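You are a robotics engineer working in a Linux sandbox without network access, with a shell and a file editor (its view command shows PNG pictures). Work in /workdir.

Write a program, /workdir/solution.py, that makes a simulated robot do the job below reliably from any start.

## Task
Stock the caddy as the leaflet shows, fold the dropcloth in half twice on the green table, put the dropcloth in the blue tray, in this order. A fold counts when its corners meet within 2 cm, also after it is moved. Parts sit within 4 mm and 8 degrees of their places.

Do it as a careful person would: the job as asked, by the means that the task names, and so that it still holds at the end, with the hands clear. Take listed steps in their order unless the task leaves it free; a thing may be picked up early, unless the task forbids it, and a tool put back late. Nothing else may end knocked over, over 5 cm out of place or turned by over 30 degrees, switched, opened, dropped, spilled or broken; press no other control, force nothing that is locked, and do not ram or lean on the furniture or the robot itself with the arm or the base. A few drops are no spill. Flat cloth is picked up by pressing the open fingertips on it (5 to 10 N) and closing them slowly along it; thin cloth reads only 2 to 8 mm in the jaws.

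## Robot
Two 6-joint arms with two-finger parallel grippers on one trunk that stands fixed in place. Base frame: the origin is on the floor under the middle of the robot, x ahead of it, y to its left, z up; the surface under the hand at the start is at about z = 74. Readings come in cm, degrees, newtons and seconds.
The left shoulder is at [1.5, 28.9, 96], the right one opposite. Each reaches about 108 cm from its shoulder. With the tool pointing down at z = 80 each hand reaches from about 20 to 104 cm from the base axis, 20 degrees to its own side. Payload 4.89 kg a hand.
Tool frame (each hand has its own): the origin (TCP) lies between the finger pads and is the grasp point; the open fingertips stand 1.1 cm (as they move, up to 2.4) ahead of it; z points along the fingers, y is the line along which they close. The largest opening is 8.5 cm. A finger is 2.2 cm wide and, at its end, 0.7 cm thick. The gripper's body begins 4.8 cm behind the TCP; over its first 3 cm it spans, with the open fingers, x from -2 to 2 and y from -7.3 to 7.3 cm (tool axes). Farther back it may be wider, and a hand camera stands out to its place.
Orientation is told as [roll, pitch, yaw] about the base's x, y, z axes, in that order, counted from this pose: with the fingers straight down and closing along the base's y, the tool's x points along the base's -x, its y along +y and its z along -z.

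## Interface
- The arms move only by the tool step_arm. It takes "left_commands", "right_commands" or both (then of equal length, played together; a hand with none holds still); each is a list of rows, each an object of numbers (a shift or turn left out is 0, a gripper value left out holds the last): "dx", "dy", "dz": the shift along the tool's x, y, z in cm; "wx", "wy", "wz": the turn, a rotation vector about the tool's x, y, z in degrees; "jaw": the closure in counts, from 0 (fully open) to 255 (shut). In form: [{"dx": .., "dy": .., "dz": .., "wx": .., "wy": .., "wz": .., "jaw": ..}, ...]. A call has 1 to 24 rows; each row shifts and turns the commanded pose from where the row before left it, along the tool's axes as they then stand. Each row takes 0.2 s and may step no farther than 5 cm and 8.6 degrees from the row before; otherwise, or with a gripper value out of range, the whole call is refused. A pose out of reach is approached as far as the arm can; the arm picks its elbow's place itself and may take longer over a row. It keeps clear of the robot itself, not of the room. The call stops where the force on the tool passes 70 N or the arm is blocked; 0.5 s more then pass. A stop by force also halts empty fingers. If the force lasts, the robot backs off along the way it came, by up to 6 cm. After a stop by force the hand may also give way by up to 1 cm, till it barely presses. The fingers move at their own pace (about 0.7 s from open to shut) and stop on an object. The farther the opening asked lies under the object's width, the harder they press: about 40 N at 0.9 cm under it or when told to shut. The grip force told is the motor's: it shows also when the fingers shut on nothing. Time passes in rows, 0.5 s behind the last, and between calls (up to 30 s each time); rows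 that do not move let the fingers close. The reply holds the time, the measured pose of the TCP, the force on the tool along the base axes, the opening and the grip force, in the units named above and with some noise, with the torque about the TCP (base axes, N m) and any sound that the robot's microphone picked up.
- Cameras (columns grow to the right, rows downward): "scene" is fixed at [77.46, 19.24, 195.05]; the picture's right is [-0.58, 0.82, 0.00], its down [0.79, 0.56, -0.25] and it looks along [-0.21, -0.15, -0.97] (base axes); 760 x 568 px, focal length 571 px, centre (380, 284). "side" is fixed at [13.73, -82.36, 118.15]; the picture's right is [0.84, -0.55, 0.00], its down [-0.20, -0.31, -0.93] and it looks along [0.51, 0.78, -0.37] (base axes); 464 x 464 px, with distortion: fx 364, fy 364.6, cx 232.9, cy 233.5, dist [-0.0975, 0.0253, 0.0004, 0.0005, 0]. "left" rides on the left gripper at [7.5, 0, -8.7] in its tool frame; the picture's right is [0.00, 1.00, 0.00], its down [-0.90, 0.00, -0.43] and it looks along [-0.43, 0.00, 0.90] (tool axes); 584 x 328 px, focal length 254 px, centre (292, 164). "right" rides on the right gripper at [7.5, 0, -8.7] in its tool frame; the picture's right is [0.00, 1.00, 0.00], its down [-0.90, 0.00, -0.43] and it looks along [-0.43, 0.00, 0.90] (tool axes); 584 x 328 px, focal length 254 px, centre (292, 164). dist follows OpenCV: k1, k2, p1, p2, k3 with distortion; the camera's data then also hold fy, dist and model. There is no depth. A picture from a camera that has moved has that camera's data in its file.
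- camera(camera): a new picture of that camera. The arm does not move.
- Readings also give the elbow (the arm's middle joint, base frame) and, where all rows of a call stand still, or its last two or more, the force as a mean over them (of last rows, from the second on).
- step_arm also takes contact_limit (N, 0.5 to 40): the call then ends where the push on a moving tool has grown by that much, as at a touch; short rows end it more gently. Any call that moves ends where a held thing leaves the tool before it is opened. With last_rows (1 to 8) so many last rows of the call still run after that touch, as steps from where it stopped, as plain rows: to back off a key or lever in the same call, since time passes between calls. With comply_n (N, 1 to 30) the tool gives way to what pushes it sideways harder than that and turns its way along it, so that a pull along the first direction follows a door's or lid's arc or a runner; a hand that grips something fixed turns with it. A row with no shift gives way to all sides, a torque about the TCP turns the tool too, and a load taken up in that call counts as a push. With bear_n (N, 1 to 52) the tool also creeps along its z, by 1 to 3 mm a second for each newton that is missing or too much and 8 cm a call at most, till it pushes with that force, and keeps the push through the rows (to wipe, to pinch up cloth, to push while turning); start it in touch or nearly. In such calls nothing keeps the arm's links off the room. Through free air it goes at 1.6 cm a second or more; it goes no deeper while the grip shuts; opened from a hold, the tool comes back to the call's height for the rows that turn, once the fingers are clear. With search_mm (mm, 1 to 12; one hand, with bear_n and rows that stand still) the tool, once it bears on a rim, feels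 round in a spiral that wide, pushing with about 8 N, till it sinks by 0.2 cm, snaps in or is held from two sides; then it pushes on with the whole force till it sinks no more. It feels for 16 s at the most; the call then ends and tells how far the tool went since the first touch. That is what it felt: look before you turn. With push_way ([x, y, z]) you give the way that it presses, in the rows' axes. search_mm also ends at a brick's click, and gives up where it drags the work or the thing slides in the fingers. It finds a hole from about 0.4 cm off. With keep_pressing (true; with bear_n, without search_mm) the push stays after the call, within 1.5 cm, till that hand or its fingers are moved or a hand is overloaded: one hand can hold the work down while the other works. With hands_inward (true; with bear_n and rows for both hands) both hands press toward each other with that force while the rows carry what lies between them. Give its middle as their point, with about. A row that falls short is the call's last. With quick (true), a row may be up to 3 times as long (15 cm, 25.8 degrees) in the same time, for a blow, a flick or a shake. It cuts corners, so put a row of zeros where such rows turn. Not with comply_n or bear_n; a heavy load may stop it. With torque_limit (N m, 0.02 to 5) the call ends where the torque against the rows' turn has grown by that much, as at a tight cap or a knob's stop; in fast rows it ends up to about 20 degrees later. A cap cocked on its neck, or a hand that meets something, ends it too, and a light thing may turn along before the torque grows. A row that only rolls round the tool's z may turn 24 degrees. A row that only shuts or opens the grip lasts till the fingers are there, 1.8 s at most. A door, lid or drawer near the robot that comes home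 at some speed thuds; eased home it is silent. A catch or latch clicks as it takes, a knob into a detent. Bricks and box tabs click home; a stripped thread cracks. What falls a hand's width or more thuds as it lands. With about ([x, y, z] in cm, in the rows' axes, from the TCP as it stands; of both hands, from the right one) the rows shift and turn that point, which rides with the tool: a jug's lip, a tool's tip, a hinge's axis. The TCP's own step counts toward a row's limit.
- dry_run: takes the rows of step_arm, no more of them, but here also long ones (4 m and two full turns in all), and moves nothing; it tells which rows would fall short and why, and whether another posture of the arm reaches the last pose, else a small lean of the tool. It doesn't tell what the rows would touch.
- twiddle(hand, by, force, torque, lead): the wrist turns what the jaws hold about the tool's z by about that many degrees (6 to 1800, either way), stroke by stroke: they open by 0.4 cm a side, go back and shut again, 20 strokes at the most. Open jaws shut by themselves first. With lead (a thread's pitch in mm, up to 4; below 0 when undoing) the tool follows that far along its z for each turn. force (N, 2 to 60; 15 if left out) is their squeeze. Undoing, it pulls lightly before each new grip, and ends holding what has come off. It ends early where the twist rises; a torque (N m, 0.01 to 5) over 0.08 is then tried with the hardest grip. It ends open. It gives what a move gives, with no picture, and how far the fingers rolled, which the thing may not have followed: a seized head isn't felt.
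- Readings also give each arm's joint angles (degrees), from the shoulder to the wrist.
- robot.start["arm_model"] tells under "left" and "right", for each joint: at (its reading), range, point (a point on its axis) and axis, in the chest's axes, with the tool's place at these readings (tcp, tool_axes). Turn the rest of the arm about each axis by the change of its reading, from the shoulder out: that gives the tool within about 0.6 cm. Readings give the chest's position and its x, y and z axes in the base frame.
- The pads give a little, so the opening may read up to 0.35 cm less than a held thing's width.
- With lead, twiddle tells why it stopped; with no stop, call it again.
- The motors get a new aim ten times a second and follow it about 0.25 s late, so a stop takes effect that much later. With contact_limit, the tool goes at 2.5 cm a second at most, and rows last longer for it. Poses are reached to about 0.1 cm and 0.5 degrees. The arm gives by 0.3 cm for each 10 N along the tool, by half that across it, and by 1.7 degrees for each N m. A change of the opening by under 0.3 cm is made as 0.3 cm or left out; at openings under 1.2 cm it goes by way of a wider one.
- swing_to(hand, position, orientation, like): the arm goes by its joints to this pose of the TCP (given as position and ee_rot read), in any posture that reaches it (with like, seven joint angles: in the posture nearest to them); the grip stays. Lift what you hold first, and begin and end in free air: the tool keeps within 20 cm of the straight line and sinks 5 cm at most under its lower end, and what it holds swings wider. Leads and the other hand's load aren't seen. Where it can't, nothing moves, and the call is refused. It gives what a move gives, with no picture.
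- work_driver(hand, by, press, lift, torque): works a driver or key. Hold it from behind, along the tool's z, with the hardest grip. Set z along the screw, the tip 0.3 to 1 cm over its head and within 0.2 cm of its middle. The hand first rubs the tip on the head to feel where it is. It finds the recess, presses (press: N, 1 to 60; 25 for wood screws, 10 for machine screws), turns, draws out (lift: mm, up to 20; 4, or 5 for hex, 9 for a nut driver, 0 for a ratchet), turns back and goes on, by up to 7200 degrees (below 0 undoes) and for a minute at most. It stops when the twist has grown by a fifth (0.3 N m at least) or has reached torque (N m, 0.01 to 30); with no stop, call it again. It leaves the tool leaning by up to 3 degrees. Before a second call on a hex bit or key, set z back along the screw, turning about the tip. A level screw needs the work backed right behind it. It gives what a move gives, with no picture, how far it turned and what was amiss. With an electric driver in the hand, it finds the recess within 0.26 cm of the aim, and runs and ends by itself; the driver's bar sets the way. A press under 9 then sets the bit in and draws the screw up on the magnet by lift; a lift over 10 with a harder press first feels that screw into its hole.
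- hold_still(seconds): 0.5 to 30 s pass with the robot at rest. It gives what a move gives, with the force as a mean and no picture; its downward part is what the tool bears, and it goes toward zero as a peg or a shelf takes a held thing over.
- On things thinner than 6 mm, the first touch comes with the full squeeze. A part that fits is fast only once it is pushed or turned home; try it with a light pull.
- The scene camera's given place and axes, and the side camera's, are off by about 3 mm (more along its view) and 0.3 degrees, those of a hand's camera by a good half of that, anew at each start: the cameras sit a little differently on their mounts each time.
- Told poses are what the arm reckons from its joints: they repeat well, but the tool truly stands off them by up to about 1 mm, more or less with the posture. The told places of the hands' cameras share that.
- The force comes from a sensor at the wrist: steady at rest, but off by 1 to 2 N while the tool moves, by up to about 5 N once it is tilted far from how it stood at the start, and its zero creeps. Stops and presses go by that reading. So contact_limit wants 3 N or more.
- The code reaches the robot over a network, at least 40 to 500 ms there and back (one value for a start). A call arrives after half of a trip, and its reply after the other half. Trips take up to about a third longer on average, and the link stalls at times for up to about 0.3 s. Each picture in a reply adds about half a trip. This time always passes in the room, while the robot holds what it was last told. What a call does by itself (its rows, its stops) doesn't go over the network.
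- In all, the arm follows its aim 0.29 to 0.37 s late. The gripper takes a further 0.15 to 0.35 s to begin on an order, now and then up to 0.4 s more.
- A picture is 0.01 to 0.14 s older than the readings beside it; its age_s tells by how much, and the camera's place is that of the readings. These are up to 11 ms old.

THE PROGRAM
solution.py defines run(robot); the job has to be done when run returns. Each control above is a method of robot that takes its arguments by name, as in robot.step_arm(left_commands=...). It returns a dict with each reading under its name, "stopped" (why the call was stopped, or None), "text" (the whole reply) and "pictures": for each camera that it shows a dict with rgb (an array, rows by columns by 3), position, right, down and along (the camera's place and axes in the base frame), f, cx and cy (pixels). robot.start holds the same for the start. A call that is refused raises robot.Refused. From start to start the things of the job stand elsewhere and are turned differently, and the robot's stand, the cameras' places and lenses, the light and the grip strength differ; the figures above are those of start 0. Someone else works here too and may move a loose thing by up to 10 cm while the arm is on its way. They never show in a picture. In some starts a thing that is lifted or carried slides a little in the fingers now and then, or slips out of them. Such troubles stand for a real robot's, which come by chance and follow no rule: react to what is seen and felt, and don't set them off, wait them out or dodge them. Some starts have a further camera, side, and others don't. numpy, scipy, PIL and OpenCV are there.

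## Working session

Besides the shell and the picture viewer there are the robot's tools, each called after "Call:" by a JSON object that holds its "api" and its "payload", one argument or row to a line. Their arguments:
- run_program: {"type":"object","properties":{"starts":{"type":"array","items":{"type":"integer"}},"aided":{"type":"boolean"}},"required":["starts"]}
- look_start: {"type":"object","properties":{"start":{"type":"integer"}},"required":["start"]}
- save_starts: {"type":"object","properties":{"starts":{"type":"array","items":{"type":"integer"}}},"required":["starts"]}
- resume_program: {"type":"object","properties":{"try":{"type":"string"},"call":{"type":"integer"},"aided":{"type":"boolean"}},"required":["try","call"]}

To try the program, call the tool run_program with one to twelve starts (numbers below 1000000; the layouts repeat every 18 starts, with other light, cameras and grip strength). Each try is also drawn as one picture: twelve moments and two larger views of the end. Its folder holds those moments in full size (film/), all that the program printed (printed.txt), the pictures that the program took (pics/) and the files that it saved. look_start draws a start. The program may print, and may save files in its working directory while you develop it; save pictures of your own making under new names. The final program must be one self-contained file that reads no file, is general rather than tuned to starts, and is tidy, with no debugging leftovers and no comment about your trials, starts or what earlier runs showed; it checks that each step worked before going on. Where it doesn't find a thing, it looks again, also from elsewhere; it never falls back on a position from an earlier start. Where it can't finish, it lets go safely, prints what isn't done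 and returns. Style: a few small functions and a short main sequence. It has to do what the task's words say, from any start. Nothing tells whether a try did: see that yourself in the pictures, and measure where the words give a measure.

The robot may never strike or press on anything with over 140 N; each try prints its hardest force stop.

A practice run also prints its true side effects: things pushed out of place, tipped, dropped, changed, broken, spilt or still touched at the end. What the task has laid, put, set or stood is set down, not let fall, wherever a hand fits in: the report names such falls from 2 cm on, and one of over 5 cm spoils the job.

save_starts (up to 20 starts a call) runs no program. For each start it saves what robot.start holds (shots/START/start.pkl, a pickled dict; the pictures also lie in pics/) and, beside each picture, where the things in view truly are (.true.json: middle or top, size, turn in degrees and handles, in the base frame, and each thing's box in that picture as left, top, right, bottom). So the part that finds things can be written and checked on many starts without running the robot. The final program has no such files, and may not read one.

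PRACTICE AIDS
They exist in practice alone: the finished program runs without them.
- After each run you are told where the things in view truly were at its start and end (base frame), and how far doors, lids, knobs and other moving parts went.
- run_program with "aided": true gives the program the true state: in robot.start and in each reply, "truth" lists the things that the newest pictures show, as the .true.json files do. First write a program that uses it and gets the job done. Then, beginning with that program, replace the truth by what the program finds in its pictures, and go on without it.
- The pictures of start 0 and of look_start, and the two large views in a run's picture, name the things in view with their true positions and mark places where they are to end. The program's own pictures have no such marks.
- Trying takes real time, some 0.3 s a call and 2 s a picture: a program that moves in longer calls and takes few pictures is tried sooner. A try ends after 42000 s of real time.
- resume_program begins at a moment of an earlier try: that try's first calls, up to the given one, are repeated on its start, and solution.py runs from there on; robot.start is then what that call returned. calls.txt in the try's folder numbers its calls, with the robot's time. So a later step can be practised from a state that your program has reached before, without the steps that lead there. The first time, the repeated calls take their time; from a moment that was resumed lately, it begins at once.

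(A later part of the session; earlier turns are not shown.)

```bash
cd /workdir; cat src/p2_vision.py src/p3_parts.py
```

```text
# ---------------------------------------------------------------- pictures

PRIOR_WEIGHT = 2.0


class Picture:
    """A picture from a hand's camera, with the fingers masked out."""

    def __init__(self, data, tool, width):
        self.rgb = np.asarray(data["rgb"], np.float32)
        self.tool = tool
        self.told = Pose(vec(*data["position"]), np.array([data[k] for k in ("right", "down", "along")]).T)
        self.focal, self.centre = data["f"], vec(data["cx"], data["cy"])
        self.correct(np.zeros(6))
        self.free = np.ones(self.rgb.shape[:2], np.uint8)
        for finger in spread_out(tool, finger_sections(width)):
            for pair in zip(finger, finger[1:]):
                self.hide(np.concatenate(pair))
        self.free = cv2.erode(self.free, np.ones((11, 11), np.uint8))

    def hide(self, corners):
        """Mask out a convex body."""
        cv2.fillConvexPoly(self.free, cv2.convexHull(self.pixels(corners).clip(-2e4, 2e4).astype(np.int32)), 0)

    def correct(self, error):
        """Allow for the camera's shift and turn on its mount."""
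        self.eye = self.told.place + self.told.axes @ error[:3]
        self.axes = self.told.axes @ turn(error[3:])
        return self

    def pixels(self, points):
        local = (points - self.eye) @ self.axes
        return self.centre + self.focal * local[..., :2] / np.maximum(local[..., 2:], 0.1)

    def shows(self, points, solids=()):
        """Which points are in the picture and hidden neither by the fingers nor by the solids."""
        seen = sample(self.free, self.pixels(points), cv2.BORDER_CONSTANT) > 0
        if solids:
            sight = points[:, None] + unit(self.eye - points)[:, None] * np.arange(0.6, 16, 0.4)[:, None]
            seen &= gap(sight, solids).min(1) > 0.15
        return seen

    def colours(self, points):
        return sample(self.rgb, self.pixels(points))


def sample(image, pixels, border=cv2.BORDER_REPLICATE):
    grid = (pixels - 0.5).reshape(len(pixels), -1, 2).astype(np.float32)
    values = cv2.remap(image, grid, None, cv2.INTER_LINEAR, borderMode=border)
    return values.reshape(pixels.shape[:-1] + image.shape[2:])


def level_grid(centre, half, z, cell):
    """Points of a level grid; its rows run along x and its columns along y."""
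    x, y = (c + np.arange(-h, h + cell / 2, cell) for c, h in zip(centre, half))
    return np.stack(np.meshgrid(x, y, [z], indexing="ij"), -1)[:, :, 0]


def edge_directions(picture, grid):
    """The doubled direction of the colour edges on a grid, as complex numbers no longer than 1."""
    image = np.log(cv2.GaussianBlur(picture.rgb, (0, 0), 0.8) + 12)
    view = sample(image, picture.pixels(grid))
    slope = np.gradient(view, axis=0) + 1j * np.gradient(view, axis=1)
    energy = (np.abs(slope) ** 2).sum(-1)
    seen = picture.shows(grid)
    noise = 12 * np.median(energy[seen]) if seen.any() else 1
    return seen * (slope ** 2).sum(-1) / (energy + noise + 1e-9), seen.astype(np.float32)


def match_level(pictures, grid, outline, yaws):
    """For each yaw and grid point: how many pieces of a level outline lie on edges, and how many are seen."""
    cell = grid[1, 0, 0] - grid[0, 0, 0]
    field, cover = map(sum, zip(*(edge_directions(picture, grid) for picture in pictures)))
    size = int(norm(outline[..., :2]).max() / cell) + 1
    sums = []
    for yaw in yaws:
        edges = placed(outline, (0, 0), yaw)
        along = unit(edges[:, 1] - edges[:, 0]) @ (1, 1j, 0)
        kernel = np.zeros((2 * size + 1,) * 2, complex)
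        kernel[tuple(np.round(edges[:, 0, :2].T / cell).astype(int) + size)] = -along ** 2
        sums.append((correlate(field.real, kernel.real) + correlate(field.imag, kernel.imag),
                     np.maximum(correlate(cover, np.abs(kernel)), 0.7 * np.abs(kernel).sum())))
    return np.array(sums)


def correlate(image, kernel):
    return cv2.filter2D(image.astype(np.float32), -1, kernel.astype(np.float32), borderType=cv2.BORDER_CONSTANT)


def best_matches(pictures, centre, half, cell, outline, yaws=(0,), count=1):
    """The best separate places in a region for an outline made of level edges, as (score, xy, yaw)."""
    grid = level_grid(centre, np.add(half, norm(outline[..., :2]).max()), 0, cell)
    levels = np.round(outline[:, 0, 2] * 2)
    sums = sum(match_level(pictures, grid + vec(0, 0, part[:, 0, 2].mean()), part, yaws)
               for part in (outline[levels == level] for level in set(levels)))
    scores = sums[:, 0] / sums[:, 1]
    score = np.where((np.abs(grid[..., :2] - centre) <= half).all(-1), scores.max(0), -1)
    matches = []
    for _ in range(count):
        peak = np.unravel_index(score.argmax(), score.shape)
        matches.append((score[peak], grid[peak][:2], yaws[scores.argmax(0)[peak]]))
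        score[norm(grid - grid[peak]) < 1.5] = -1
    return matches


def nearest_edges(picture, edges, reach):
    """For each edge piece: the colour edge across it in the picture, its normal and its weight."""
    pixels = picture.pixels(edges)
    along = unit(pixels[:, 1] - pixels[:, 0])
    normal = along @ [[0, 1], [-1, 0]]
    steps = np.arange(-reach - 1.5, reach + 1.6, 0.5)
    strip = normal[:, None, None] * steps[:, None, None] + along[:, None, None] * vec(-2, -1, 0, 1, 2)[:, None]
    profile = sample(picture.rgb, pixels[:, :1, None] + strip).mean(2)
    slope, steps = norm(profile[:, 4:] - profile[:, :-4]), steps[2:-2]
    before, middle, after = slope[:, :-2], slope[:, 1:-1], slope[:, 2:]
    peaks = middle * (middle >= np.maximum(before, after)) * np.exp(-(steps[1:-1] / reach) ** 2)
    best = np.arange(len(edges)), peaks.argmax(1)
    offset = steps[1:-1][best[1]] + 0.25 * ((after - before) / (2 * middle - before - after + 1e-6))[best].clip(-1, 1)
    weight = (peaks[best] > 0) * middle[best] ** 2 / (middle[best] ** 2 + 8 ** 2)
    return pixels[:, 0] + normal * offset[:, None], normal, weight


def fit_edges(model, guess, spread, solids=(), reaches=(5, 3, 2)):
    """Fit the numbers of model(numbers) -> [(picture, edge pieces)] to the pictures' edges.

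    Returns the numbers and the share of the visible edge pieces that agree with them.
    """
    numbers = np.array(guess, float)

    def misfits(trial):
        return np.concatenate([((picture.pixels(edges[seen, 0]) - target) * normal).sum(1)
                               for (picture, edges), (seen, target, normal, _) in zip(model(trial), found)])

    for reach in reaches:
        found = []
        for picture, edges in model(numbers):
            seen = picture.shows(edges[:, 0], solids)
            found.append((seen, *(values[seen] for values in nearest_edges(picture, edges, reach))))
        weight = np.concatenate([entry[3] for entry in found])
        if len(weight) < 15:
            return numbers, 0.0
        for _ in range(4):
            misfit = misfits(numbers)
            slopes = np.transpose([(misfits(numbers + step) - misfit) * 100 for step in np.diag(spread) / 100])
            trust = weight / (1 + (misfit * 4 / reach) ** 2)
            curvature = slopes.T * trust @ slopes + np.eye(len(numbers)) * PRIOR_WEIGHT
            pull = slopes.T * trust @ misfit + (numbers - guess) / spread * PRIOR_WEIGHT
            numbers = numbers - np.linalg.solve(curvature, pull) * spread
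    return numbers, float(np.mean(weight * (np.abs(misfits(numbers)) < 1.2)))


# ---------------------------------------------------------------- the caddy and its parts

Shape = namedtuple("Shape", "half radius height top spots tolerance width depth")

POT = Shape((0, 0), 2.17, 5.8, np.concatenate([ring(1.81, 5.84), ring(2.19, 5.78)]), ring(1.2, 5.8),
            (0.22, 0.22, 2.5), 4.48, 2.2)
SLEEVE = Shape((0, 0), 1.745, 10, np.concatenate([ring(1.74, 10), ring(0.44, 9.83, count=12)]), ring(1.1, 10),
               (0.32, 0.4, 2.5), 3.5, 3.6)
BOTTLE = Shape((0, 0), 1.78, 10, ring(1.055, 10), ring(0.6, 10), (0.4, 0.8, 9), 3.5, 4.8)
TAPE = Shape((0, 0), 5.0, 3.6, np.concatenate([ring(5, 3.6, count=72), ring(3.8, 3.6)]), ring(4.45, 3.6),
             (0.25, 0.25, 2.5), 1.24, 1.7)
BLOCK = Shape((4.62, 1.24), 0, 6.6, frame(4.62, 1.24, 6.56), frame(3.5, 0.6, 6.6), (0.1, 0.12, 1.2), 2.5, 3.0)

WELL_X, WELLS_Y = -4.6, (9.6, 3.2, -3.2, -9.6)
HUB, SLOT, PEGS = (4.0, 0.0), (3.8, -10.0), ((6.8, 9.81), (1.0, 9.81))
CADDY_FLOOR, CADDY_TOP = TABLE + 0.9, TABLE + 3.0
SHELF_TOP = TABLE + 10.0
GOOD_FIT, FAIR_FIT = 0.8, 0.52
STANDING = (1, 1, 0.01, 0.03, 0.03, 5)
CADDY_FRONT = np.concatenate([frame(0.81, 2.6, CADDY_TOP, -8.13, y) for y in WELLS_Y]
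                             + [ring(2.3, CADDY_TOP, WELL_X, y, 32) for y in WELLS_Y]
                             + [frame(3.8, 13.02, CADDY_TOP, -5.41)])
CADDY_EDGES = np.concatenate([CADDY_FRONT, ring(3.62, TABLE + 2.35, *HUB), ring(1.95, TABLE + 2.35, *HUB, 32),
                              line((9.2, -7, CADDY_FLOOR), (9.2, 13, CADDY_FLOOR)),
                              line((-1, 13, CADDY_FLOOR), (9.2, 13, CADDY_FLOOR))])


def tint(colour):
    """Redness, blueness and brightness of a colour, on a log scale."""
    red, green, blue = np.log(np.moveaxis(colour, -1, 0) + 4)
    return np.stack([red - green, blue - green, (red + green + blue) / 3], -1)


def patch_tints(picture, caddy):
    """The tints of the colour patches in front of the wells."""
    spots = [placed(frame(0.4, 2, CADDY_TOP, -8.13, y)[:, 0], caddy[:2], caddy[2]) for y in WELLS_Y]
    return tint(np.array([np.median(picture.colours(points), axis=0) for points in spots]))


def outline(shape, eye):
    """The edges of a part that can be seen from eye, all in the part's own frame."""
    body = 7.6 if shape is BOTTLE else 4.2 if shape is POT else shape.height
    if shape is BLOCK:
        foot = frame(*shape.half, 0.05)
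        corners = [vec(4.6, 1.16) * sign for sign in product((-1, 1), repeat=2)]
        corners = [corner for corner in corners if ((eye[:2] - corner) * corner > 0).any()]
    else:
        foot = ring(shape.radius, 0.05, count=72)
        aside = np.degrees(np.arccos(min(1, shape.radius / norm(eye[:2]))))
        corners = [shape.radius * toward(heading(eye) + side * aside) for side in (-1, 1) if aside]
    outward = (foot[:, 1] - foot[:, 0])[:, [1, 0]] * (1, -1)
    foot = foot[(outward * (eye - foot[:, 0])[:, :2]).sum(1) > 0]
    return np.concatenate([shape.top, foot] + [line((*c, 0), (*c, body)) for c in corners])


def fit_part(pictures, shape, pose, spread, solids=()):
    """Refine a part's pose (the middle of its foot, and its axes); returns it with the fit's quality.

    The spread allows for shifts and turns along the tool's axes and for a squeeze between its fingers.
    """
    outlines = [outline(shape, (picture.eye - pose.place) @ pose.axes) for picture in pictures]
    tcp, (_, across, _) = pictures[0].tool.place, pictures[0].tool.axes.T
    axes = pictures[0].tool.axes if len(spread) > 6 else np.eye(3)
    pivot = tcp if len(spread) > 6 else pose.place

    def moved(numbers):
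        rotation = turn(axes @ numbers[3:6])
        return Pose(pivot + axes @ numbers[:3] + rotation @ (pose.place - pivot), rotation @ pose.axes)

    def model(numbers):
        trial = moved(numbers)
        shapes = [spread_out(trial, edges) for edges in outlines]
        return [(picture, edges - numbers[6:].sum() * ((edges - tcp) @ across)[..., None] * across)
                for picture, edges in zip(pictures, shapes)]

    guess = vec(np.zeros(6), spread[6:])
    numbers, quality = fit_edges(model, guess, vec(*spread), solids, (7, 5, 3, 2))
    return moved(numbers), quality


def best_fit(pictures, shape, poses, spread, solids=()):
    """Fit a part from the first guess and, unless that fit is clearly good, from all the others too."""
    best = fit_part(pictures, shape, poses[0], spread, solids)
    if best[1] > GOOD_FIT:
        return best
    other = max((fit_part(pictures, shape, pose, spread, solids) for pose in poses[1:]), key=lambda fit: fit[1])
    return other if other[1] > best[1] + 0.04 else best


def has_colour(pictures, part, pose):
    """Whether the top of a thing at this pose has the part's colour rather than that of one like it."""
    spots = spread_out(pose, part.shape.spots[:, 0])
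    colours = np.concatenate([picture.colours(spots)[picture.shows(spots)] for picture in pictures])
    if len(colours) < 8:
        return False
    misses = norm((tint(np.median(colours, axis=0)) - [part.tint, *part.rivals]) / part.shape.tolerance)
    return misses[0] < 1 and misses[0] == misses.min()


def find_standing(pictures, part, centre, half, cell):
    """Poses at which such a part stands upright in a region, the best first."""
    shape, found = part.shape, []
    yaws = range(-90, 90, 4) if shape is BLOCK else (0,)
    for score, xy, yaw in best_matches(pictures, centre, half, cell, shape.top + (0, 0, TABLE), yaws, 70):
        poses = [Pose(vec(xy + shift, TABLE), spin(yaw)) for shift in around(0.45)]
        if score > 0.2 and len(found) < 12 and has_colour(pictures, part, poses[0]):
            pose, quality = best_fit(pictures, shape, poses, STANDING)
            found.append((score + quality, Pose(vec(pose.place[:2], TABLE), spin(heading(pose.axes[:, 0])))))
    note("found", part.name, [(round(score, 2), pose.place[:2]) for score, pose in found[:3]])
    return [pose for score, pose in sorted(found, key=lambda entry: -entry[0]) if score > 1]


def around(distance):
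    return [vec(0, 0)] + [distance * toward(angle) for angle in (0, 180, 90, 270, 45, 225, 135, 315)]


def find_in_hand(picture, shape, held):
    """A held part's pose in the tool frame, starting from its last known one, and the fit's quality."""
    tool = picture.tool
    guesses = [Pose(turn([0, lean, 0]) @ held.place + (shift, 0, slide), turn([0, lean, 0]) @ held.axes)
               for lean, shift in ((0, 0), (0, -0.5), (0, 0.5), (-8, 0), (8, 0), (-16, 0), (16, 0))
               for slide in (0, 0.5, 1, 1.5, 2, 2.5)]
    spread = (0.2, 0.05, 0.15, 0.3, 1, 2 if shape is TAPE else 0.3, 0.06 if shape is TAPE else 1e-4)
    pose, quality = best_fit([picture], shape, [compose(tool, guess) for guess in guesses], spread)
    return relative(tool, pose), quality


def find_caddy(pictures, centre, half):
    """The caddy's x, y and yaw in a region, or None."""
    score, xy, yaw = best_matches(pictures, centre, half, 0.2, CADDY_FRONT, range(-45, 46, 3))[0]
    caddy, quality = fit_caddy(pictures, vec(xy, yaw))
    note("caddy found", score, caddy, quality)
    return caddy if quality > 0.6 else None


def fit_caddy(pictures, caddy, solids=()):
    def model(numbers):
        return [(picture, placed(CADDY_EDGES, numbers[:2], numbers[2])) for picture in pictures]

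    return fit_edges(model, caddy, vec(1, 1, 3), solids, (7, 5, 3, 2))


def calibrate(pictures, caddy):
    """The caddy's pose and how the camera sits on its mount, from views of the caddy from several sides."""
    def model(numbers):
        return [(picture.correct(numbers[3:]), placed(CADDY_EDGES, numbers[:2], numbers[2])) for picture in pictures]

    spread = vec(1, 1, 3, 0.2, 0.2, 0.2, 0.3, 0.3, 0.3)
    numbers, quality = fit_edges(model, vec(caddy, np.zeros(6)), spread, (), (7, 5, 3, 2))
    note("calibrated", numbers, quality)
    if quality < 0.65:
        raise Setback("the views of the caddy do not agree")
    return numbers[:3], numbers[3:]


def find_furniture(pictures, caddy):
    """The table's near right corner and the middle of the leaflet shelf's front edge."""
    corner = np.concatenate([line((0, 0, TABLE), (0, 50, TABLE)), line((0, 0, TABLE), (35, 0, TABLE))])
    table = best_matches(pictures, caddy[:2] + (-19, -24), (9, 11), 0.25, corner)[0][1]
    grid = level_grid(table + (48, 23), (8, 14), SHELF_TOP - 1.8, 0.2)
    brightness = np.ma.masked_array([tint(picture.colours(grid))[..., 2] for picture in pictures],
                                    [~picture.shows(grid) for picture in pictures])
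    out_of_shade = np.ma.median(brightness[:, 4:] - brightness[:, :-4], axis=(0, 2))
    front = grid[out_of_shade.argmax(), 0, 0]
    ends = np.concatenate([line((0, 22.4, SHELF_TOP), (3.5, 22.4, SHELF_TOP), 0.2),
                           line((0, -22.4, SHELF_TOP), (2, -22.4, SHELF_TOP), 0.2),
                           line((0, 20.4, SHELF_TOP), (0, 22.4, SHELF_TOP), 0.2)])
    return table, best_matches(pictures, vec(front, table[1] + 23), (0.08, 10), 0.15, ends)[0][1]
```

```bash
cd /workdir; cat src/p4_stock.py
```

```text
# ---------------------------------------------------------------- stocking the caddy

CARRY = TABLE + 14
Grasp = namedtuple("Grasp", "tool hover over exit")


class Part:
    """A part, its seat in the caddy's frame, and the height at which it meets that seat."""

    def __init__(self, name, shape, colour, seat, rim, rivals=()):
        self.name, self.shape, self.tint, self.rivals = name, shape, colour, rivals
        self.seat, self.rim = vec(*seat), rim
        self.pose, self.held, self.seated = None, None, False


def leaflet_parts(patches):
    """The parts in the leaflet's order; each pot belongs in the well behind the patch of its colour."""
    white = patches[(patches[:, 2] - norm(patches[:, :2])).argmax()]
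    return [Part("sanding block", BLOCK, white + (0.03, -0.02, -1.1), SLOT, CADDY_TOP),
            Part("tape roll", TAPE, white + (-0.49, 0.49, -0.4), HUB, TABLE + 2.4),
            Part("filler bottle", BOTTLE, white + (0.62, -0.85, -0.7), HUB, TABLE + 2.4),
            *(Part("roller sleeve", SLEEVE, white + (0.03, -0.58, -0.4), peg, TABLE + 6) for peg in PEGS),
            *(Part("sample pot", POT, patch, (WELL_X, y), CADDY_TOP, patches) for patch, y in zip(patches, WELLS_Y))]


def solid_of(shape, pose):
    radius = shape.radius + 0.07 * (shape is POT)
    return Solid(pose.place[:2], heading(pose.axes[:, 0]), vec(*shape.half), radius,
                 pose.place[2], pose.place[2] + shape.height)


class Bench:
    """Where the caddy, the parts and the furniture were last seen."""

    def __init__(self, caddy, corner, shelf, parts):
        self.caddy, self.corner, self.shelf, self.parts, self.tray = caddy, corner, shelf, parts, None

    def in_caddy(self, xy, z):
        return Pose(placed(vec(*xy, z), self.caddy[:2], self.caddy[2]), spin(self.caddy[2]))

    def caddy_solids(self):
        blocks = [((0, 0), (9.2, 13), 0, CADDY_FLOOR), ((-5.4, 0), (3.8, 13), 0, CADDY_TOP),
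                  (SLOT, (5.2, 1.9), 0, CADDY_TOP), *((peg, (0, 0), 0.35, TABLE + 6) for peg in PEGS)]
        return [Solid(self.in_caddy(xy, 0).place[:2], self.caddy[2], vec(*half), radius, TABLE, top)
                for xy, half, radius, top in blocks]

    def stocked_caddy(self):
        return Solid(self.caddy[:2], self.caddy[2], vec(9.2, 13), 0, TABLE, CADDY_FLOOR + 10)

    def part_solids(self, without=None):
        poses = [(part, self.in_caddy(part.seat, CADDY_FLOOR) if part.seated else part.pose) for part in self.parts]
        return [solid_of(part.shape, pose) for part, pose in poses if pose and part is not without]

    def furniture(self):
        """The table, and the leaflet's stand with its shelf, legs and sloping board."""
        return [Solid(self.corner + (35, 63), 0, vec(35, 63), 0, 0, TABLE),
                Solid(self.shelf + (10, 0), 0, vec(10, 22.4), 0, SHELF_TOP - 1.8, SHELF_TOP),
                Solid(self.shelf + (12.5, 0), 0, vec(10, 20), 0, TABLE, SHELF_TOP),
                Solid(self.shelf + (11, 0), 0, vec(10, 21.5), 0, SHELF_TOP, SHELF_TOP + 27, 0.72)]

    def solids(self, without=None):
        return self.furniture() + self.caddy_solids() + self.part_solids(without)


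def survey_views(arms, caddy):
    """Pictures that together cover the table around the caddy."""
    rise(arms, RIGHT)
    eyes = ((2, 4, 38, 18), (4, 25, 40, 15), (18, 22, 40, 10), (18, 4, 40, 10), (22, -9, 35, 12))
    return [arms.view(RIGHT, vec(caddy[:2] + (x, y), TABLE + z), 0, pitch, 1.5) for x, y, z, pitch in eyes]


def rise(arms, hand, height=CARRY + 4.5):
    if arms.aim[hand].place[2] < height - 0.5:
        arms.move(hand, at_height(arms.aim[hand], height), step=3)


def study_bench(arms):
    """Find the caddy, calibrate the right camera on it, then find the furniture and the parts."""
    for eye in ((42, -35), (58, -35), (45, -10), (35, -55), (45, 15)):
        first = arms.view(RIGHT, vec(*eye, TABLE + 48), width=1.5)
        caddy = find_caddy([first], vec(*eye) + (8, 0), (28, 32))
        if caddy is not None:
            break
    else:
        raise Setback("the caddy was not found")
    views = ((-3, -4, 30, 70, 15), (-3, 4, 30, -70, 15), (-5, 0, 34, 0, 20))
    close = [arms.view(RIGHT, vec(caddy[:2] + (x, y), TABLE + z), yaw, pitch) for x, y, z, yaw, pitch in views]
    wide = survey_views(arms, caddy)
    caddy, arms.camera_error[RIGHT] = calibrate([first, wide[0], *close], caddy)
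    pictures = [picture.correct(arms.camera_error[RIGHT]) for picture in [first, *close, *wide]]
    bench = Bench(caddy, *find_furniture(pictures, caddy), leaflet_parts(patch_tints(close[-1], caddy)))
    note("bench", bench.caddy, bench.corner - caddy[:2], bench.shelf - caddy[:2])
    find_parts(pictures, bench)
    return bench


def find_parts(pictures, bench):
    """Note where each part that is not yet seated stands."""
    low, high = bench.corner - 1, vec(bench.shelf[0] + 2, bench.caddy[1] + 45)
    for part in bench.parts:
        part.pose = None
    for part in bench.parts:
        if not part.seated:
            others = bench.part_solids()
            found = find_standing(pictures, part, (low + high) / 2, (high - low) / 2, 0.2)
            part.pose = next((pose for pose in found if gap(pose.place + (0, 0, 2), others) > 1), None)


def survey(arms, bench):
    pictures = survey_views(arms, bench.caddy)
    locate_caddy(pictures[0], bench, bench.part_solids())
    find_parts(pictures, bench)


def locate_caddy(picture, bench, solids):
    caddy, quality = fit_caddy([picture], bench.caddy, solids)
    note("caddy", caddy, quality)
    if quality < 0.6:
        caddy = find_caddy([picture], bench.caddy[:2], (13, 13))
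    if caddy is None:
        raise Setback("the caddy is not where it was")
    bench.caddy = caddy


def locate_part(arms, part):
    """Measure a part from close above."""
    if part.pose is None:
        raise Setback("it was not found")
    rise(arms, RIGHT)
    picture = arms.view(RIGHT, vec(part.pose.place[:2] - (8, 0), TABLE + 26.5), 0, 0, part.shape.width + 1.4)
    found = find_standing([picture], part, part.pose.place[:2], (1.5, 1.5), 0.1)
    if not found:
        raise Setback("it is no longer where it was")
    part.pose = found[0]


def grasp_poses(shape, pose, lean):
    """Tool poses that would hold a standing part, each with a cost for being awkward or off the wanted lean."""
    yaws, offsets, rolls = range(-120, 121, 15), (0,), (0,)
    if shape is BLOCK:
        yaws = [wrap(heading(pose.axes[:, 0]) + flip) for flip in (0, 180)]
        offsets, rolls = (0, -1.5, 1.5, -3, 3, -3.8, 3.8), (0, -7, 7)
    sides = (-4.38, 4.38) if shape is TAPE else (0,)
    pitches = (0, -15, 15, -30, 30, -45, 45, -60, 60)
    for yaw, pitch, roll, offset, side, share in product(yaws, pitches, rolls, offsets, sides, (1, 0.7)):
        axes = tool_axes(yaw, pitch, roll)
        pad = pose.place + placed(vec(offset, side, shape.height - shape.depth * share + 1), (0, 0), yaw)
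        cost = abs(yaw) / 400 + abs(offset) / 15 + abs(pitch - lean) / 50 + 0.5 * bool(pitch - lean or roll) + 0.7 * (1 - share)
        yield cost, Pose(pad - axes[:, 2] * (fingertip(shape.width) - 1), axes)


def check_grasp(bench, part, tool):
    """The way to and from a grasp, and the least room that the hand and the part have on it."""
    shape, solids = part.shape, bench.solids(part)
    hand = spread_out(tool, hand_points(shape.width + 1.4))
    body = hand[(hand - tool.place) @ tool.axes[:, 2] < -5]
    back = -6 * tool.axes[:, 2]
    over = back + (0, 0, max(0, CARRY - hand[:, 2].min() - back[2]))
    room = min(gap(hand, solids).min(), gap(body, [solid_of(shape, part.pose)]).min(), forearm_room(RIGHT, tool, solids),
               *(gap(hand + back + (over - back) * share, solids).min() for share in (0, 0.3, 0.6)))
    rim = spread_out(part.pose, shape.top[:, 0])
    overlap = rim[:, 0].max() - bench.shelf[0] + 1.2 if rim[:, 1].min() < bench.shelf[1] + 23.5 else 0
    exits = [vec(0, 0, 0.4)]
    if overlap > 0:
        exits = [vec(-overlap, overlap * slant, 0.4) for slant in (0, -0.6, 0.6, -1.2, 1.2, -2, 2)]
    both = np.concatenate([hand, rim])
    rooms = [min(gap(both + way + (0, 0, lift), solids).min() for lift in (0, 3, 6)) for way in exits]
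    best = int(np.argmax(np.minimum(rooms, 0.8)))
    return min(room, rooms[best]), Grasp(tool, shifted(tool, back), shifted(tool, over), exits[best])


def plan_grasp(arms, bench, part, lean=0):
    """The least awkward grasp that has room and is in reach, or None."""
    rated = []
    for cost, tool in sorted(grasp_poses(part.shape, part.pose, lean), key=lambda entry: entry[0]):
        if len(rated) > 6 and max(entry[0] for entry in rated) > 1.1 - cost:
            break
        room, grasp = check_grasp(bench, part, tool)
        if room > 0.25:
            rated.append((min(room, 1.1) - cost, room, grasp))
    for _, room, grasp in sorted(rated, key=lambda entry: -entry[0])[:25]:
        if arms.reaches({RIGHT: [grasp.over, grasp.hover, grasp.tool, shifted(grasp.tool, grasp.exit + (0, 0, CARRY - TABLE))]}):
            note("grasp", part.name, room, grasp.tool.place, grasp.tool.axes[:, 2], heading(-grasp.tool.axes[:, 0]), grasp.exit)
            return grasp
    return None


def holds(arms, part):
    return abs(arms.width(RIGHT) - part.shape.width) < 0.4 and arms.squeeze(RIGHT) > 4


def pick_up(arms, part, grasp):
    """Take a part and lift it over the others; its pose in the tool frame goes into part.held."""
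    shape = part.shape
    arms.move(RIGHT, grasp.over, width=shape.width + 1.4)
    if arms.feel(RIGHT, grasp.hover, grasp.tool):
        guesses = [shifted(part.pose, vec(shift, 0)) for shift in around(0.4)]
        pose, quality = best_fit([arms.look(RIGHT)], shape, guesses, STANDING)
        note("before closing", pose.place - part.pose.place, quality)
        if quality > FAIR_FIT - 0.1 and norm(pose.place - part.pose.place) < 0.6:
            arms.grip([RIGHT], shape.width - (0.4 if shape is TAPE else 0.7))
    if not holds(arms, part):
        arms.grip([RIGHT], shape.width + 1.4)
        arms.move(RIGHT, grasp.hover, grasp.over, step=1.5)
        raise Setback("the fingers did not get hold of it")
    part.held, part.pose = relative(grasp.tool, part.pose), None
    out = shifted(grasp.tool, grasp.exit)
    up = shifted(out, (0, 0, CARRY - TABLE - grasp.exit[2]))
    arms.move(RIGHT, out, out, up, up, step=(0.8, 1, 3, 1))


def carrying(held, pose):
    """The tool pose that brings a held part to this pose."""
    return compose(pose, relative(held, Pose(np.zeros(3), np.eye(3))))


def plan_release(arms, bench, part, spot, turns):
    """Of the part's possible turns at a spot, the one that leaves the hand most room; None if there is none."""
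    hand, solids, rated = hand_points(part.shape.width + 0.8), bench.solids(part), []
    for angle in turns:
        tool = carrying(part.held, Pose(spot.place, spot.axes @ spin(angle)))
        room = min(gap(spread_out(tool, hand), solids).min(), forearm_room(RIGHT, tool, solids))
        if room > 0.05:
            rated.append((min(room, 0.7) - abs(wrap(heading(tool.axes[:, 1]) - 90)) / 100, angle, tool))
    for _, angle, tool in sorted(rated, key=lambda entry: -entry[0])[:12]:
        if arms.reaches({RIGHT: [shifted(tool, (0, 0, CARRY - spot.place[2])), tool]}):
            return angle
    return None


def measure_held(arms, bench, part):
    """Measure the part in the fingers and the caddy under it in one picture."""
    if not holds(arms, part):
        raise Setback("it slipped out of the fingers")
    picture = arms.look(RIGHT)
    held, quality = find_in_hand(picture, part.shape, part.held)
    note("held", held.place - part.held.place, turn_between(part.held.axes, held.axes), quality)
    if quality > FAIR_FIT:
        part.held = held
    locate_caddy(picture, bench, bench.part_solids() + [solid_of(part.shape, compose(picture.tool, part.held))])


def insert(arms, bench, part):
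    """Lower the held part into its seat; tells whether it went in."""
    turns = (0, 180) if part.shape is BLOCK else range(0, 360, 5)
    angle = plan_release(arms, bench, part, bench.in_caddy(part.seat, CADDY_FLOOR), turns)
    if angle is None:
        return False

    def tool(xy, z):
        spot = bench.in_caddy(xy, z)
        return carrying(part.held, Pose(spot.place, spot.axes @ spin(angle)))

    for shift in [vec(0, 0), *around(0.14)[:5]]:
        arms.move(RIGHT, tool((WELL_X, part.seat[1]), CARRY), step=4)
        measure_held(arms, bench, part)
        above, start = tool(part.seat + shift, CARRY), tool(part.seat + shift, part.rim + 0.7)
        arms.move(RIGHT, above, above, start, step=2.5)
        error = vec((compose(arms.pose(RIGHT), part.held).place - compose(start, part.held).place)[:2], 0)
        end = shifted(tool(part.seat + shift, CADDY_FLOOR - 0.7), -error)
        arms.feel(RIGHT, shifted(start, -error), end, limit=5, step=0.3)
        foot = compose(arms.pose(RIGHT), part.held).place[2]
        note("insert", part.name, shift, error, foot)
        if holds(arms, part) and foot < (part.rim + 0.35 if part.shape is TAPE else CADDY_FLOOR + 0.8):
            return True
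        arms.move(RIGHT, above, above, step=2)
    return False


def let_go(arms, part):
    arms.grip([RIGHT], part.shape.width + 0.8)
    part.held = None
    clear = shifted(arms.aim[RIGHT], -6 * arms.aim[RIGHT].axes[:, 2])
    arms.move(RIGHT, clear, at_height(clear, max(clear.place[2], CARRY + 4.5)), step=(2, 3))


def set_aside(arms, bench, part):
    """Stand the held part on the roomiest free spot of the table."""
    spots = level_grid(bench.caddy[:2] + (13, 12), (14, 18), TABLE + 2, 2).reshape(-1, 3)
    shelf = Solid(bench.shelf + (7, 0), 0, vec(10, 24), 0, TABLE, SHELF_TOP)
    cloth_side = Solid(bench.caddy[:2] + (0, 56), 0, vec(60, 30), 0, TABLE, SHELF_TOP)
    room = gap(spots, bench.caddy_solids()[1:] + bench.part_solids(part) + [shelf, cloth_side]
               + [bench.caddy_solids()[0]._replace(top=SHELF_TOP)])
    for index in np.argsort(-room)[:40]:
        spot = Pose(vec(spots[index, :2], TABLE), np.eye(3))
        angle = plan_release(arms, bench, part, spot, (0, 180) if part.shape is BLOCK else range(0, 360, 15))
        if angle is not None:
            down = carrying(part.held, Pose(spot.place, spin(angle)))
            above = shifted(down, (0, 0, CARRY - TABLE))
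            arms.move(RIGHT, at_height(arms.aim[RIGHT], max(arms.aim[RIGHT].place[2], above.place[2])), above, above,
                      shifted(down, (0, 0, 2.5)), step=3)
            arms.feel(RIGHT, shifted(down, (0, 0, -0.3)), limit=4, step=0.3)
            part.pose = Pose(spot.place, spin(angle))
            return let_go(arms, part)
    raise Unfinished(f"there is no room to put the {part.name} down")


def is_seated(pictures, bench, part):
    seat = bench.in_caddy(part.seat, CADDY_FLOOR)
    pose, quality = fit_part(pictures, part.shape, seat, (0.3, 0.3, 0.2, 1, 1, 2), bench.part_solids(part))
    note("seated?", part.name, pose.place - seat.place, quality)
    return quality > 0.42 and norm(pose.place - seat.place) < 0.7


def make_room(arms, bench, part):
    """Move the nearest loose neighbour of a part out of the way."""
    others = [other for other in bench.parts if other.pose and other is not part]
    for other in sorted(others, key=lambda other: norm(other.pose.place - part.pose.place))[:2]:
        locate_part(arms, other)
        grasp = plan_grasp(arms, bench, other)
        if grasp:
            pick_up(arms, other, grasp)
            return set_aside(arms, bench, other)
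    raise Setback("there is no room to take hold of it")


def advance(arms, bench, part):
    """Bring a part into its seat, or at least a step nearer to that."""
    locate_part(arms, part)
    upright = Pose(bench.in_caddy(part.seat, CADDY_FLOOR + part.shape.height - part.shape.depth + 1).place, tool_axes())
    lean = 0 if arms.reaches({RIGHT: [at_height(upright, CARRY), upright]}) else 15
    grasp = plan_grasp(arms, bench, part, lean)
    if grasp is None:
        return make_room(arms, bench, part)
    pick_up(arms, part, grasp)
    if grasp.tool.axes[2, 2] > -toward(lean + 2)[0] or not insert(arms, bench, part):
        return set_aside(arms, bench, part)
    let_go(arms, part)
    part.seated = is_seated([arms.look(RIGHT)], bench, part)


def recover(arms, bench):
    """After a setback: put down what is held and look the table over again."""
    for part in bench.parts:
        if part.held and holds(arms, part):
            set_aside(arms, bench, part)
        part.held = None
    survey(arms, bench)


def stock_caddy(arms, bench):
    for part in bench.parts:
        for _ in range(7):
            try:
                advance(arms, bench, part)
            except Setback as setback:
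                print(f"{part.name}: {setback}")
                recover(arms, bench)
            if part.seated:
                break
        else:
            raise Unfinished(f"the {part.name} is not in the caddy")
```

```bash
cd /workdir; cat src/p5_sheet.py src/p9_main.py; echo ------; cat build.py dev.py xc.py x2.py
```

```text
# ---------------------------------------------------------------- seeing the cloth and the tray

CELL = 0.2
CLOTH_LENGTH, CLOTH_WIDTH = 50.0, 35.0
Tip = namedtuple("Tip", "xy inward quality flaw")
Hem = namedtuple("Hem", "left right inward corners longest")
Sheet = namedtuple("Sheet", "outline area middle tips whole")


def corners_of(solid):
    half = solid.half + solid.radius
    return np.array([placed(vec(half * signs, z), solid.xy + ((z - solid.bottom) * solid.lean, 0), solid.yaw)
                     for signs in product((-1, 1), repeat=2) for z in (solid.bottom, solid.top)])


def warmth(picture, points):
    """How orange the picture is at these points, and how red."""
    colours = sample(cv2.GaussianBlur(picture.rgb, (0, 0), 0.8), picture.pixels(points))
    return tint(colours)[..., :2] @ (1, -0.5), colours[..., 0]


def cloth_evidence(picture, grid):
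    """Positive where the picture shows cloth, negative where it shows something else, NaN where it shows nothing."""
    warm, red = warmth(picture, grid)
    seen = picture.shows(grid) & (red > 22)
    plain = seen & (red < 245) & (warm > -0.25)
    if plain.sum() < 500:
        return np.full(warm.shape, np.nan)
    limit = np.percentile(warm[plain], 12) + 0.19
    if (plain & (warm > limit)).sum() > 200:
        limit = np.median(warm[plain & (warm > limit)]) - 0.09
    return np.where(seen, np.where(red < 245, warm - limit, 0.1), np.nan)


def largest_patch(mask, grid):
    """The outline of the largest patch of a mask on a level grid, in even steps of CELL; None if there is none."""
    disc = cv2.getStructuringElement(cv2.MORPH_ELLIPSE, (5, 5))
    mask = cv2.morphologyEx(mask.astype(np.uint8), cv2.MORPH_OPEN, np.ones((3, 3), np.uint8))
    contours = cv2.findContours(cv2.morphologyEx(mask, cv2.MORPH_CLOSE, disc), cv2.RETR_EXTERNAL, cv2.CHAIN_APPROX_NONE)[0]
    contour = max(contours, key=cv2.contourArea, default=None)
    if contour is None or cv2.contourArea(contour) * CELL ** 2 < 25:
        return None
    points = grid[contour[:, 0, 1], contour[:, 0, 0], :2]
    points = sum(np.roll(points, k, 0) for k in (-1, 0, 1)) / 3
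    along = np.cumsum(norm(points - np.roll(points, 1, 0)))
    steps = np.arange(0, along[-1], CELL)
    return np.stack([np.interp(steps, along, values, period=along[-1]) for values in points.T], -1)


def fit_corner(outline, index):
    """Where the straight legs on both sides of an outline's point cross, and how far they are from a flat corner."""
    legs = [outline[(index + side * np.arange(7, 40)) % len(outline)] for side in (-1, 1)]
    normals = np.array([np.linalg.svd(leg - leg.mean(0))[2][1] for leg in legs])
    levels = [leg @ normal for leg, normal in zip(legs, normals)]
    crossing = np.linalg.lstsq(normals, np.mean(levels, axis=1))[0]
    return crossing, max(np.ptp(levels, axis=1).max() / 2, norm(outline - crossing).min() - 0.2, 3 * abs(normals[0] @ normals[1]))


def find_tips(outline):
    """The points where an outline comes to a tip; the quality tells how much each is like a true corner."""
    def legs(length):
        return [(np.roll(outline, side * round(length / CELL), 0) - outline) @ (1, 1j) for side in (-1, 1)]

    def angles(length):
        ahead, behind = legs(length)
        return np.degrees(np.angle(behind / ahead)) % 360

    blunt = angles(1.6) + angles(3.5)
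    likeness = np.mean([np.exp(-((angles(length) - 93) / 22) ** 2) for length in (1.6, 3.5, 7, 12)], axis=0)
    halfway = np.degrees(np.angle(legs(5)[0])) + angles(5) / 2
    tips = []
    for index in np.argsort(blunt)[:(blunt < 290).sum()]:
        if all(norm(outline[index] - tip.xy) > 4 for tip in tips):
            corner, flaw = fit_corner(outline, index)
            tips.append(Tip(corner if flaw < 0.6 else outline[index], toward(halfway[index]), likeness[index], flaw))
    return tips


def straight_run(outline, start, side):
    """How far an outline runs straight on from one of its points: the point where that ends."""
    points = np.roll(outline[::side], -norm(outline[::side] - start).argmin(), 0)
    for count in range(min(len(points) // 2, 270), 10, -3):
        if np.abs((points[:count] - start) @ toward(heading(points[count] - start) + 90)).max() < 1:
            break
    return points[count]


def find_hems(sheet):
    """The straight edges that begin at flat corners; left and right are as seen looking into the cloth."""
    corners = [tip for tip in sheet.tips if tip.flaw < 0.8]
    for corner in corners:
        ends = [straight_run(sheet.outline, corner.xy, side) for side in (1, -1)]
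        for end in ends:
            others = [other.xy for other in corners if norm(other.xy - end) < 3.5]
            left, right = corner.xy, (others + [end])[0]
            if toward(heading(left - right) - 90) @ corner.inward < 0:
                left, right = right, left
            yield Hem(left, right, toward(heading(left - right) - 90), 1 + len(others), max(norm(ends - corner.xy)))


def see_cloth(pictures, bench):
    """The cloth's outline on the table, or None."""
    grid = level_grid(bench.corner + (33.5, 66), (33, 38), TABLE + 0.2, CELL)
    for picture in pictures:
        for solid in bench.furniture()[1:] + [bench.stocked_caddy()]:
            picture.hide(corners_of(solid._replace(radius=0.7)))
    evidence = np.fmin.reduce([cloth_evidence(picture, grid) for picture in pictures])
    outline = largest_patch(evidence > 0, grid)
    if outline is None:
        return None
    shape = cv2.moments(outline.astype(np.float32))
    unseen = cv2.dilate(np.isnan(evidence).astype(np.uint8), np.ones((5, 5), np.uint8))
    hidden = unseen[tuple(np.round((outline - grid[0, 0, :2]) / CELL).astype(int).T)].sum() * CELL
    return Sheet(outline, shape["m00"], vec(shape["m10"], shape["m01"]) / shape["m00"], find_tips(outline), hidden < 4)


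def blueness(picture, grid):
    """How much bluer than the table the picture is on a grid, NaN where it shows nothing."""
    colours = sample(cv2.GaussianBlur(picture.rgb, (0, 0), 0.8), picture.pixels(grid)) + 4
    blue = np.where(picture.shows(grid), np.log(colours[..., 2] / colours[..., 1]), np.nan)
    return blue - np.nanpercentile(blue, 15)


def see_tray(pictures, bench):
    """The blue tray as far as it is seen, with its long side along its own x; None if it is not seen."""
    grid = level_grid(bench.corner + (35, 98), (33, 28), TABLE + 4, CELL)
    outline = largest_patch(np.fmin.reduce([blueness(picture, grid) for picture in pictures]) > 0.16, grid)
    if outline is None:
        return None
    middle, size, yaw = cv2.minAreaRect(outline.astype(np.float32))
    return Solid(vec(*middle), wrap(yaw + 90 * (size[1] > size[0]), 180), np.sort(size)[::-1] / 2 - 2, 2, TABLE, TABLE + 4)


def fit_rectangle(outline):
    """The corners, anticlockwise, of the four straight edges that best follow an outline, and its worst misfit."""
    corners = cv2.boxPoints(cv2.minAreaRect(outline.astype(np.float32))).astype(float)
    for _ in range(2):
        sides = np.roll(corners, -1, 0) - corners
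        offsets = (outline[:, None] - corners) @ (1, 1j) / (unit(sides) @ (1, 1j))
        nearest, lines = np.abs(offsets.imag).argmin(1), []
        for k in range(4):
            points = outline[nearest == k].astype(np.float32)
            if len(points) < 10:
                return corners, 99.0
            dx, dy, x, y = cv2.fitLine(points, cv2.DIST_HUBER, 0.3, 0.01, 0.01)[:, 0]
            lines.append((-dy, dx, dy * x - dx * y))
        crossings = np.cross(np.roll(lines, 1, 0), lines)
        corners = crossings[:, :2] / crossings[:, 2:]
    return corners, max(np.abs(offsets.imag).min(1).max(), 0.7 * norm(outline[:, None] - corners).min(0).max())

# ---------------------------------------------------------------- the job

def run(robot):
    arms = Arms(robot)
    arms.move(LEFT, Pose(vec(45, 45, 108), tool_axes()))
    bench = study_bench(arms)
    stock_caddy(arms, bench)
------
import sys,glob,re
src=''.join(open(f).read() for f in sorted(glob.glob('/workdir/src/p*.py')))
if 'final' in sys.argv: src=re.sub(r'^ *note\(.*\n','',src,flags=re.M)
else:
    src+=open('/workdir/dev.py').read()
    for f in sys.argv[1:]: src+='\n'+open(f).read()
open('/workdir/solution.py','w').write(src); compile(src,'s','exec'); print(src.count('\n'),'lines')

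# dev hooks
import pickle as _pk, time as _tm, sys as _sys, builtins as _bi
np.set_printoptions(precision=2,suppress=True,linewidth=200)
_LOG=open('log.txt','w',buffering=1); _T0=_tm.time(); _N=[0]
def _f(x):
    if isinstance(x,(float,np.floating)): return f'{x:.2f}'
    if isinstance(x,(list,tuple)): return '('+' '.join(map(_f,x))+')'
    return str(x)
def _who():
    f=_sys._getframe(2); n=[]
    while f and len(n)<2:
        c=f.f_code.co_name
        if c not in('send','follow','go','move','feel','grip','look','view','_look','<listcomp>','rise'): n.append(c)
        f=f.f_back
    return n[0]
def note(*a):
    if isinstance(a[0],dict) and 'stopped' in a[0]:
        r=a[0]
        for h in a[1]: _bi.print('  >',_who(),h[0],len(a[1][h]),r[h+'_position'],r[h+'_ee_rot'],'F',r[h+'_ft_force'],'w',r[h+'_grip_width'],r[h+'_grip_force'],'t',r['time_s'],round(_tm.time()-_T0),(r['stopped'] or '')[:110],file=_LOG)
    else: _bi.print(*map(_f,a),file=_LOG)
def print(*a): _bi.print(*a); note('PRINT',*a)
def _look(self,hand):
    r=self.robot.camera(camera=hand); d=r['pictures'][hand]; _N[0]+=1; tag=_who(); self.truth=r.get('truth')
    _pk.dump(dict(pic=d,truth=r.get('truth'),tcp=tuple(self.pose(hand)),w=self.width(hand),tag=tag,hand=hand,err=self.camera_error[hand]),open(f'snap{_N[0]:03d}_{tag}.pkl','wb'))
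    note('  snap',_N[0],tag,hand[0])
    return Picture(d,self.pose(hand),self.width(hand)).correct(self.camera_error[hand])
Arms.look=_look
_reaches=Arms.reaches
def _r(self,ways):
    ok=_reaches(self,ways)
    if not ok: note('  unreachable',[(h[0],[p.place for p in w]) for h,w in ways.items()])
    return ok
Arms.reaches=_r
KEYS=[[68.7, 32.1], [57.9, 36.1], [46.9, 33.7], [40.5, 24.3], [55.1, 27.3], [47.2, 24.0], [66.5, 20.8], [53.8, 24.7], [61.6, 25.0], [60.2, 24.1], [58.3, 16.8], [51.7, 30.9], [59.6, 11.7], [43.9, 8.2], [53.5, 22.3], [51.4, 10.1], [61.6, 23.8], [53.0, 20.1]]
def layout_of(arms):
    c=truth_cloth(arms); return int(norm(np.array(KEYS)-c[3][:2]).argmin())
def truth_cloth(arms):
    T=arms.robot.start.get('truth',[])+arms.robot.camera(camera='scene')['truth']
    return [t for t in T if t['name']=='dropcloth'][0]['own_corners']
def begin(robot):
    if 'left_position' not in robot.start: robot.start=robot.hold_still(seconds=0.5)
    return Arms(robot)
def truth(arms,tag=''):
    for k in range(2):
        for t in getattr(arms,'truth',None) or []:
            if t['name']=='dropcloth':
                c=np.array(t['own_corners']); note('CLOTH',tag,c.tolist(),t['lies_open'],t['top_z'],'sides',norm(c-np.roll(c,-1,0)),'diag',norm(c[:2]-c[2:])); return c
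        if not k: arms.truth=arms.robot.camera(camera='scene').get('truth')
def aided_bench(arms):
    T=arms.robot.start.get('truth',[])+arms.robot.camera(camera='scene')['truth']
    for t in T:
        if t['name']=='paint caddy': cx,cy=t['centre'][:2]; break
        if t['name']=='green table': cx,cy=vec(*t['top'][:2])-(21.5,43); break
    return Bench(vec(cx,cy,0),vec(cx-13.4,cy-19.9),vec(cx+35.8,cy+3),[])
def clear_parts(arms,bench):
    arms.move(LEFT, Pose(vec(45, 45, 108), tool_axes()))
    arms.view(RIGHT,vec(bench.caddy[:2]+(15,12),TABLE+42),0,10,1.5)
    shapes={'sanding':BLOCK,'painter':TAPE,'wall':BOTTLE,'mini':SLEEVE,'sage':POT,'brick':POT,'slate':POT,'trim':POT}
    for _ in range(9):
        T=[t for t in arms.truth if t['name'].split()[0] in shapes and t['centre'][2]>74 and t['centre'][1]>bench.caddy[1]+6 and t['centre'][0]<bench.shelf[0]-1.5 and t['centre'][0]>bench.caddy[0]-10]
        if not T: break
        t=max(T,key=lambda t:t['centre'][1]); s=shapes[t['name'].split()[0]]
        p=vec(*t['centre'][:2],TABLE+s.height-s.depth+2.3)-((0,4.38,0) if s is TAPE else 0); A=tool_axes(wrap(t['yaw']+90,180) if s is BLOCK else 0)
        try:
            arms.move(RIGHT,Pose(vec(p[:2],92),A),Pose(p,A),width=s.width+2,step=(4.8,3)); arms.grip([RIGHT],s.width-0.8)
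            arms.follow({RIGHT:[Pose(vec(p[:2],98),A),Pose(vec(bench.caddy[0]+12,bench.corner[1]-12,98),A)]},step=4.8); arms.grip([RIGHT],8)
        except Setback as e: note('clear',e); rise(arms,RIGHT)
        arms.view(RIGHT,vec(bench.caddy[:2]+(15,12),TABLE+42),0,10,1.5)
def tr(arms,tag=''):
    arms.truth=arms.robot.camera(camera='scene').get('truth'); return truth(arms,tag)
import traceback
def guarded(name,f,*a):
    try:
        r=f(*a); return True if r is None else r
    except Exception as e:
        note('EXC',name,traceback.format_exc()); _bi.print('EXC',name,str(e)[:70]); return None
def check_layers(arms,hold,n):
    c=truth(arms,'layers')
    if c is None: return
    up=int((c[:,2]>TABLE+(2.2 if n==2 else 1.0)).sum()); note('LAYERS',n,up,{k:V[k] for k in V if k[-1] in '23'},[arms.width(h) for h in hold.pinches])
    if up<n and not V.get('last'):
        arms.go(in_turn(hold.at(hold.middle,1.5,0,-next(iter(hold.pinches.values())).inward*0)),step=1.5)
        let_go_of_cloth(arms,list(hold.pinches)); raise Setback('not all layers')
def run(robot):
    arms=begin(robot); k=layout_of(arms)
    V.update(w1=(5,5.5,4.6)[k%3],tail1=(1.2,0.8,1.2,-0.3)[k%4],tilt=(45,45,30,0,45)[k%5],land=(1.8,2.6)[k//2%2])
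    multi=[(5.5,1.4,8),(5.5,-0.4,10),(7,1.4,15)]; multi=multi[k//3%3:]+multi[:k//3%3]
    note('V',k,V)
    arms.move(LEFT, Pose(vec(45, 45, 108), tool_axes()))
    bench=guarded('study',study_bench,arms)
    if bench is None: return
    guarded('stock',stock_caddy,arms,bench); note('STOCKED',[p.seated for p in bench.parts])
    if not guarded('tray',find_tray,arms,bench): return
    side=guarded('fold1',fold_once,arms,bench)
    if side is None: return
    note('DONE1')
    for i,m in enumerate(multi):
        V.update(w2=m[0],tail2=m[1],force2=m[2],last=i==2)
        if guarded('fold2',lambda:fold_across(arms,bench,look_at_cloth(arms,bench),side)): break
        guarded('put',put_down,arms)
    note('DONE2'); multi=multi[i:]+multi[:i]
    for i,m in enumerate(multi):
        V.update(w3=m[0]+1,tail3=m[1],force3=m[2]+2,last=i==2)
        if guarded('carry',lambda:carry_to_tray(arms,bench,look_at_cloth(arms,bench),side)): break
        guarded('put',put_down,arms)
    guarded('end',look_down,arms,{LEFT:bench.tray.xy},35); truth(arms,'END')
```

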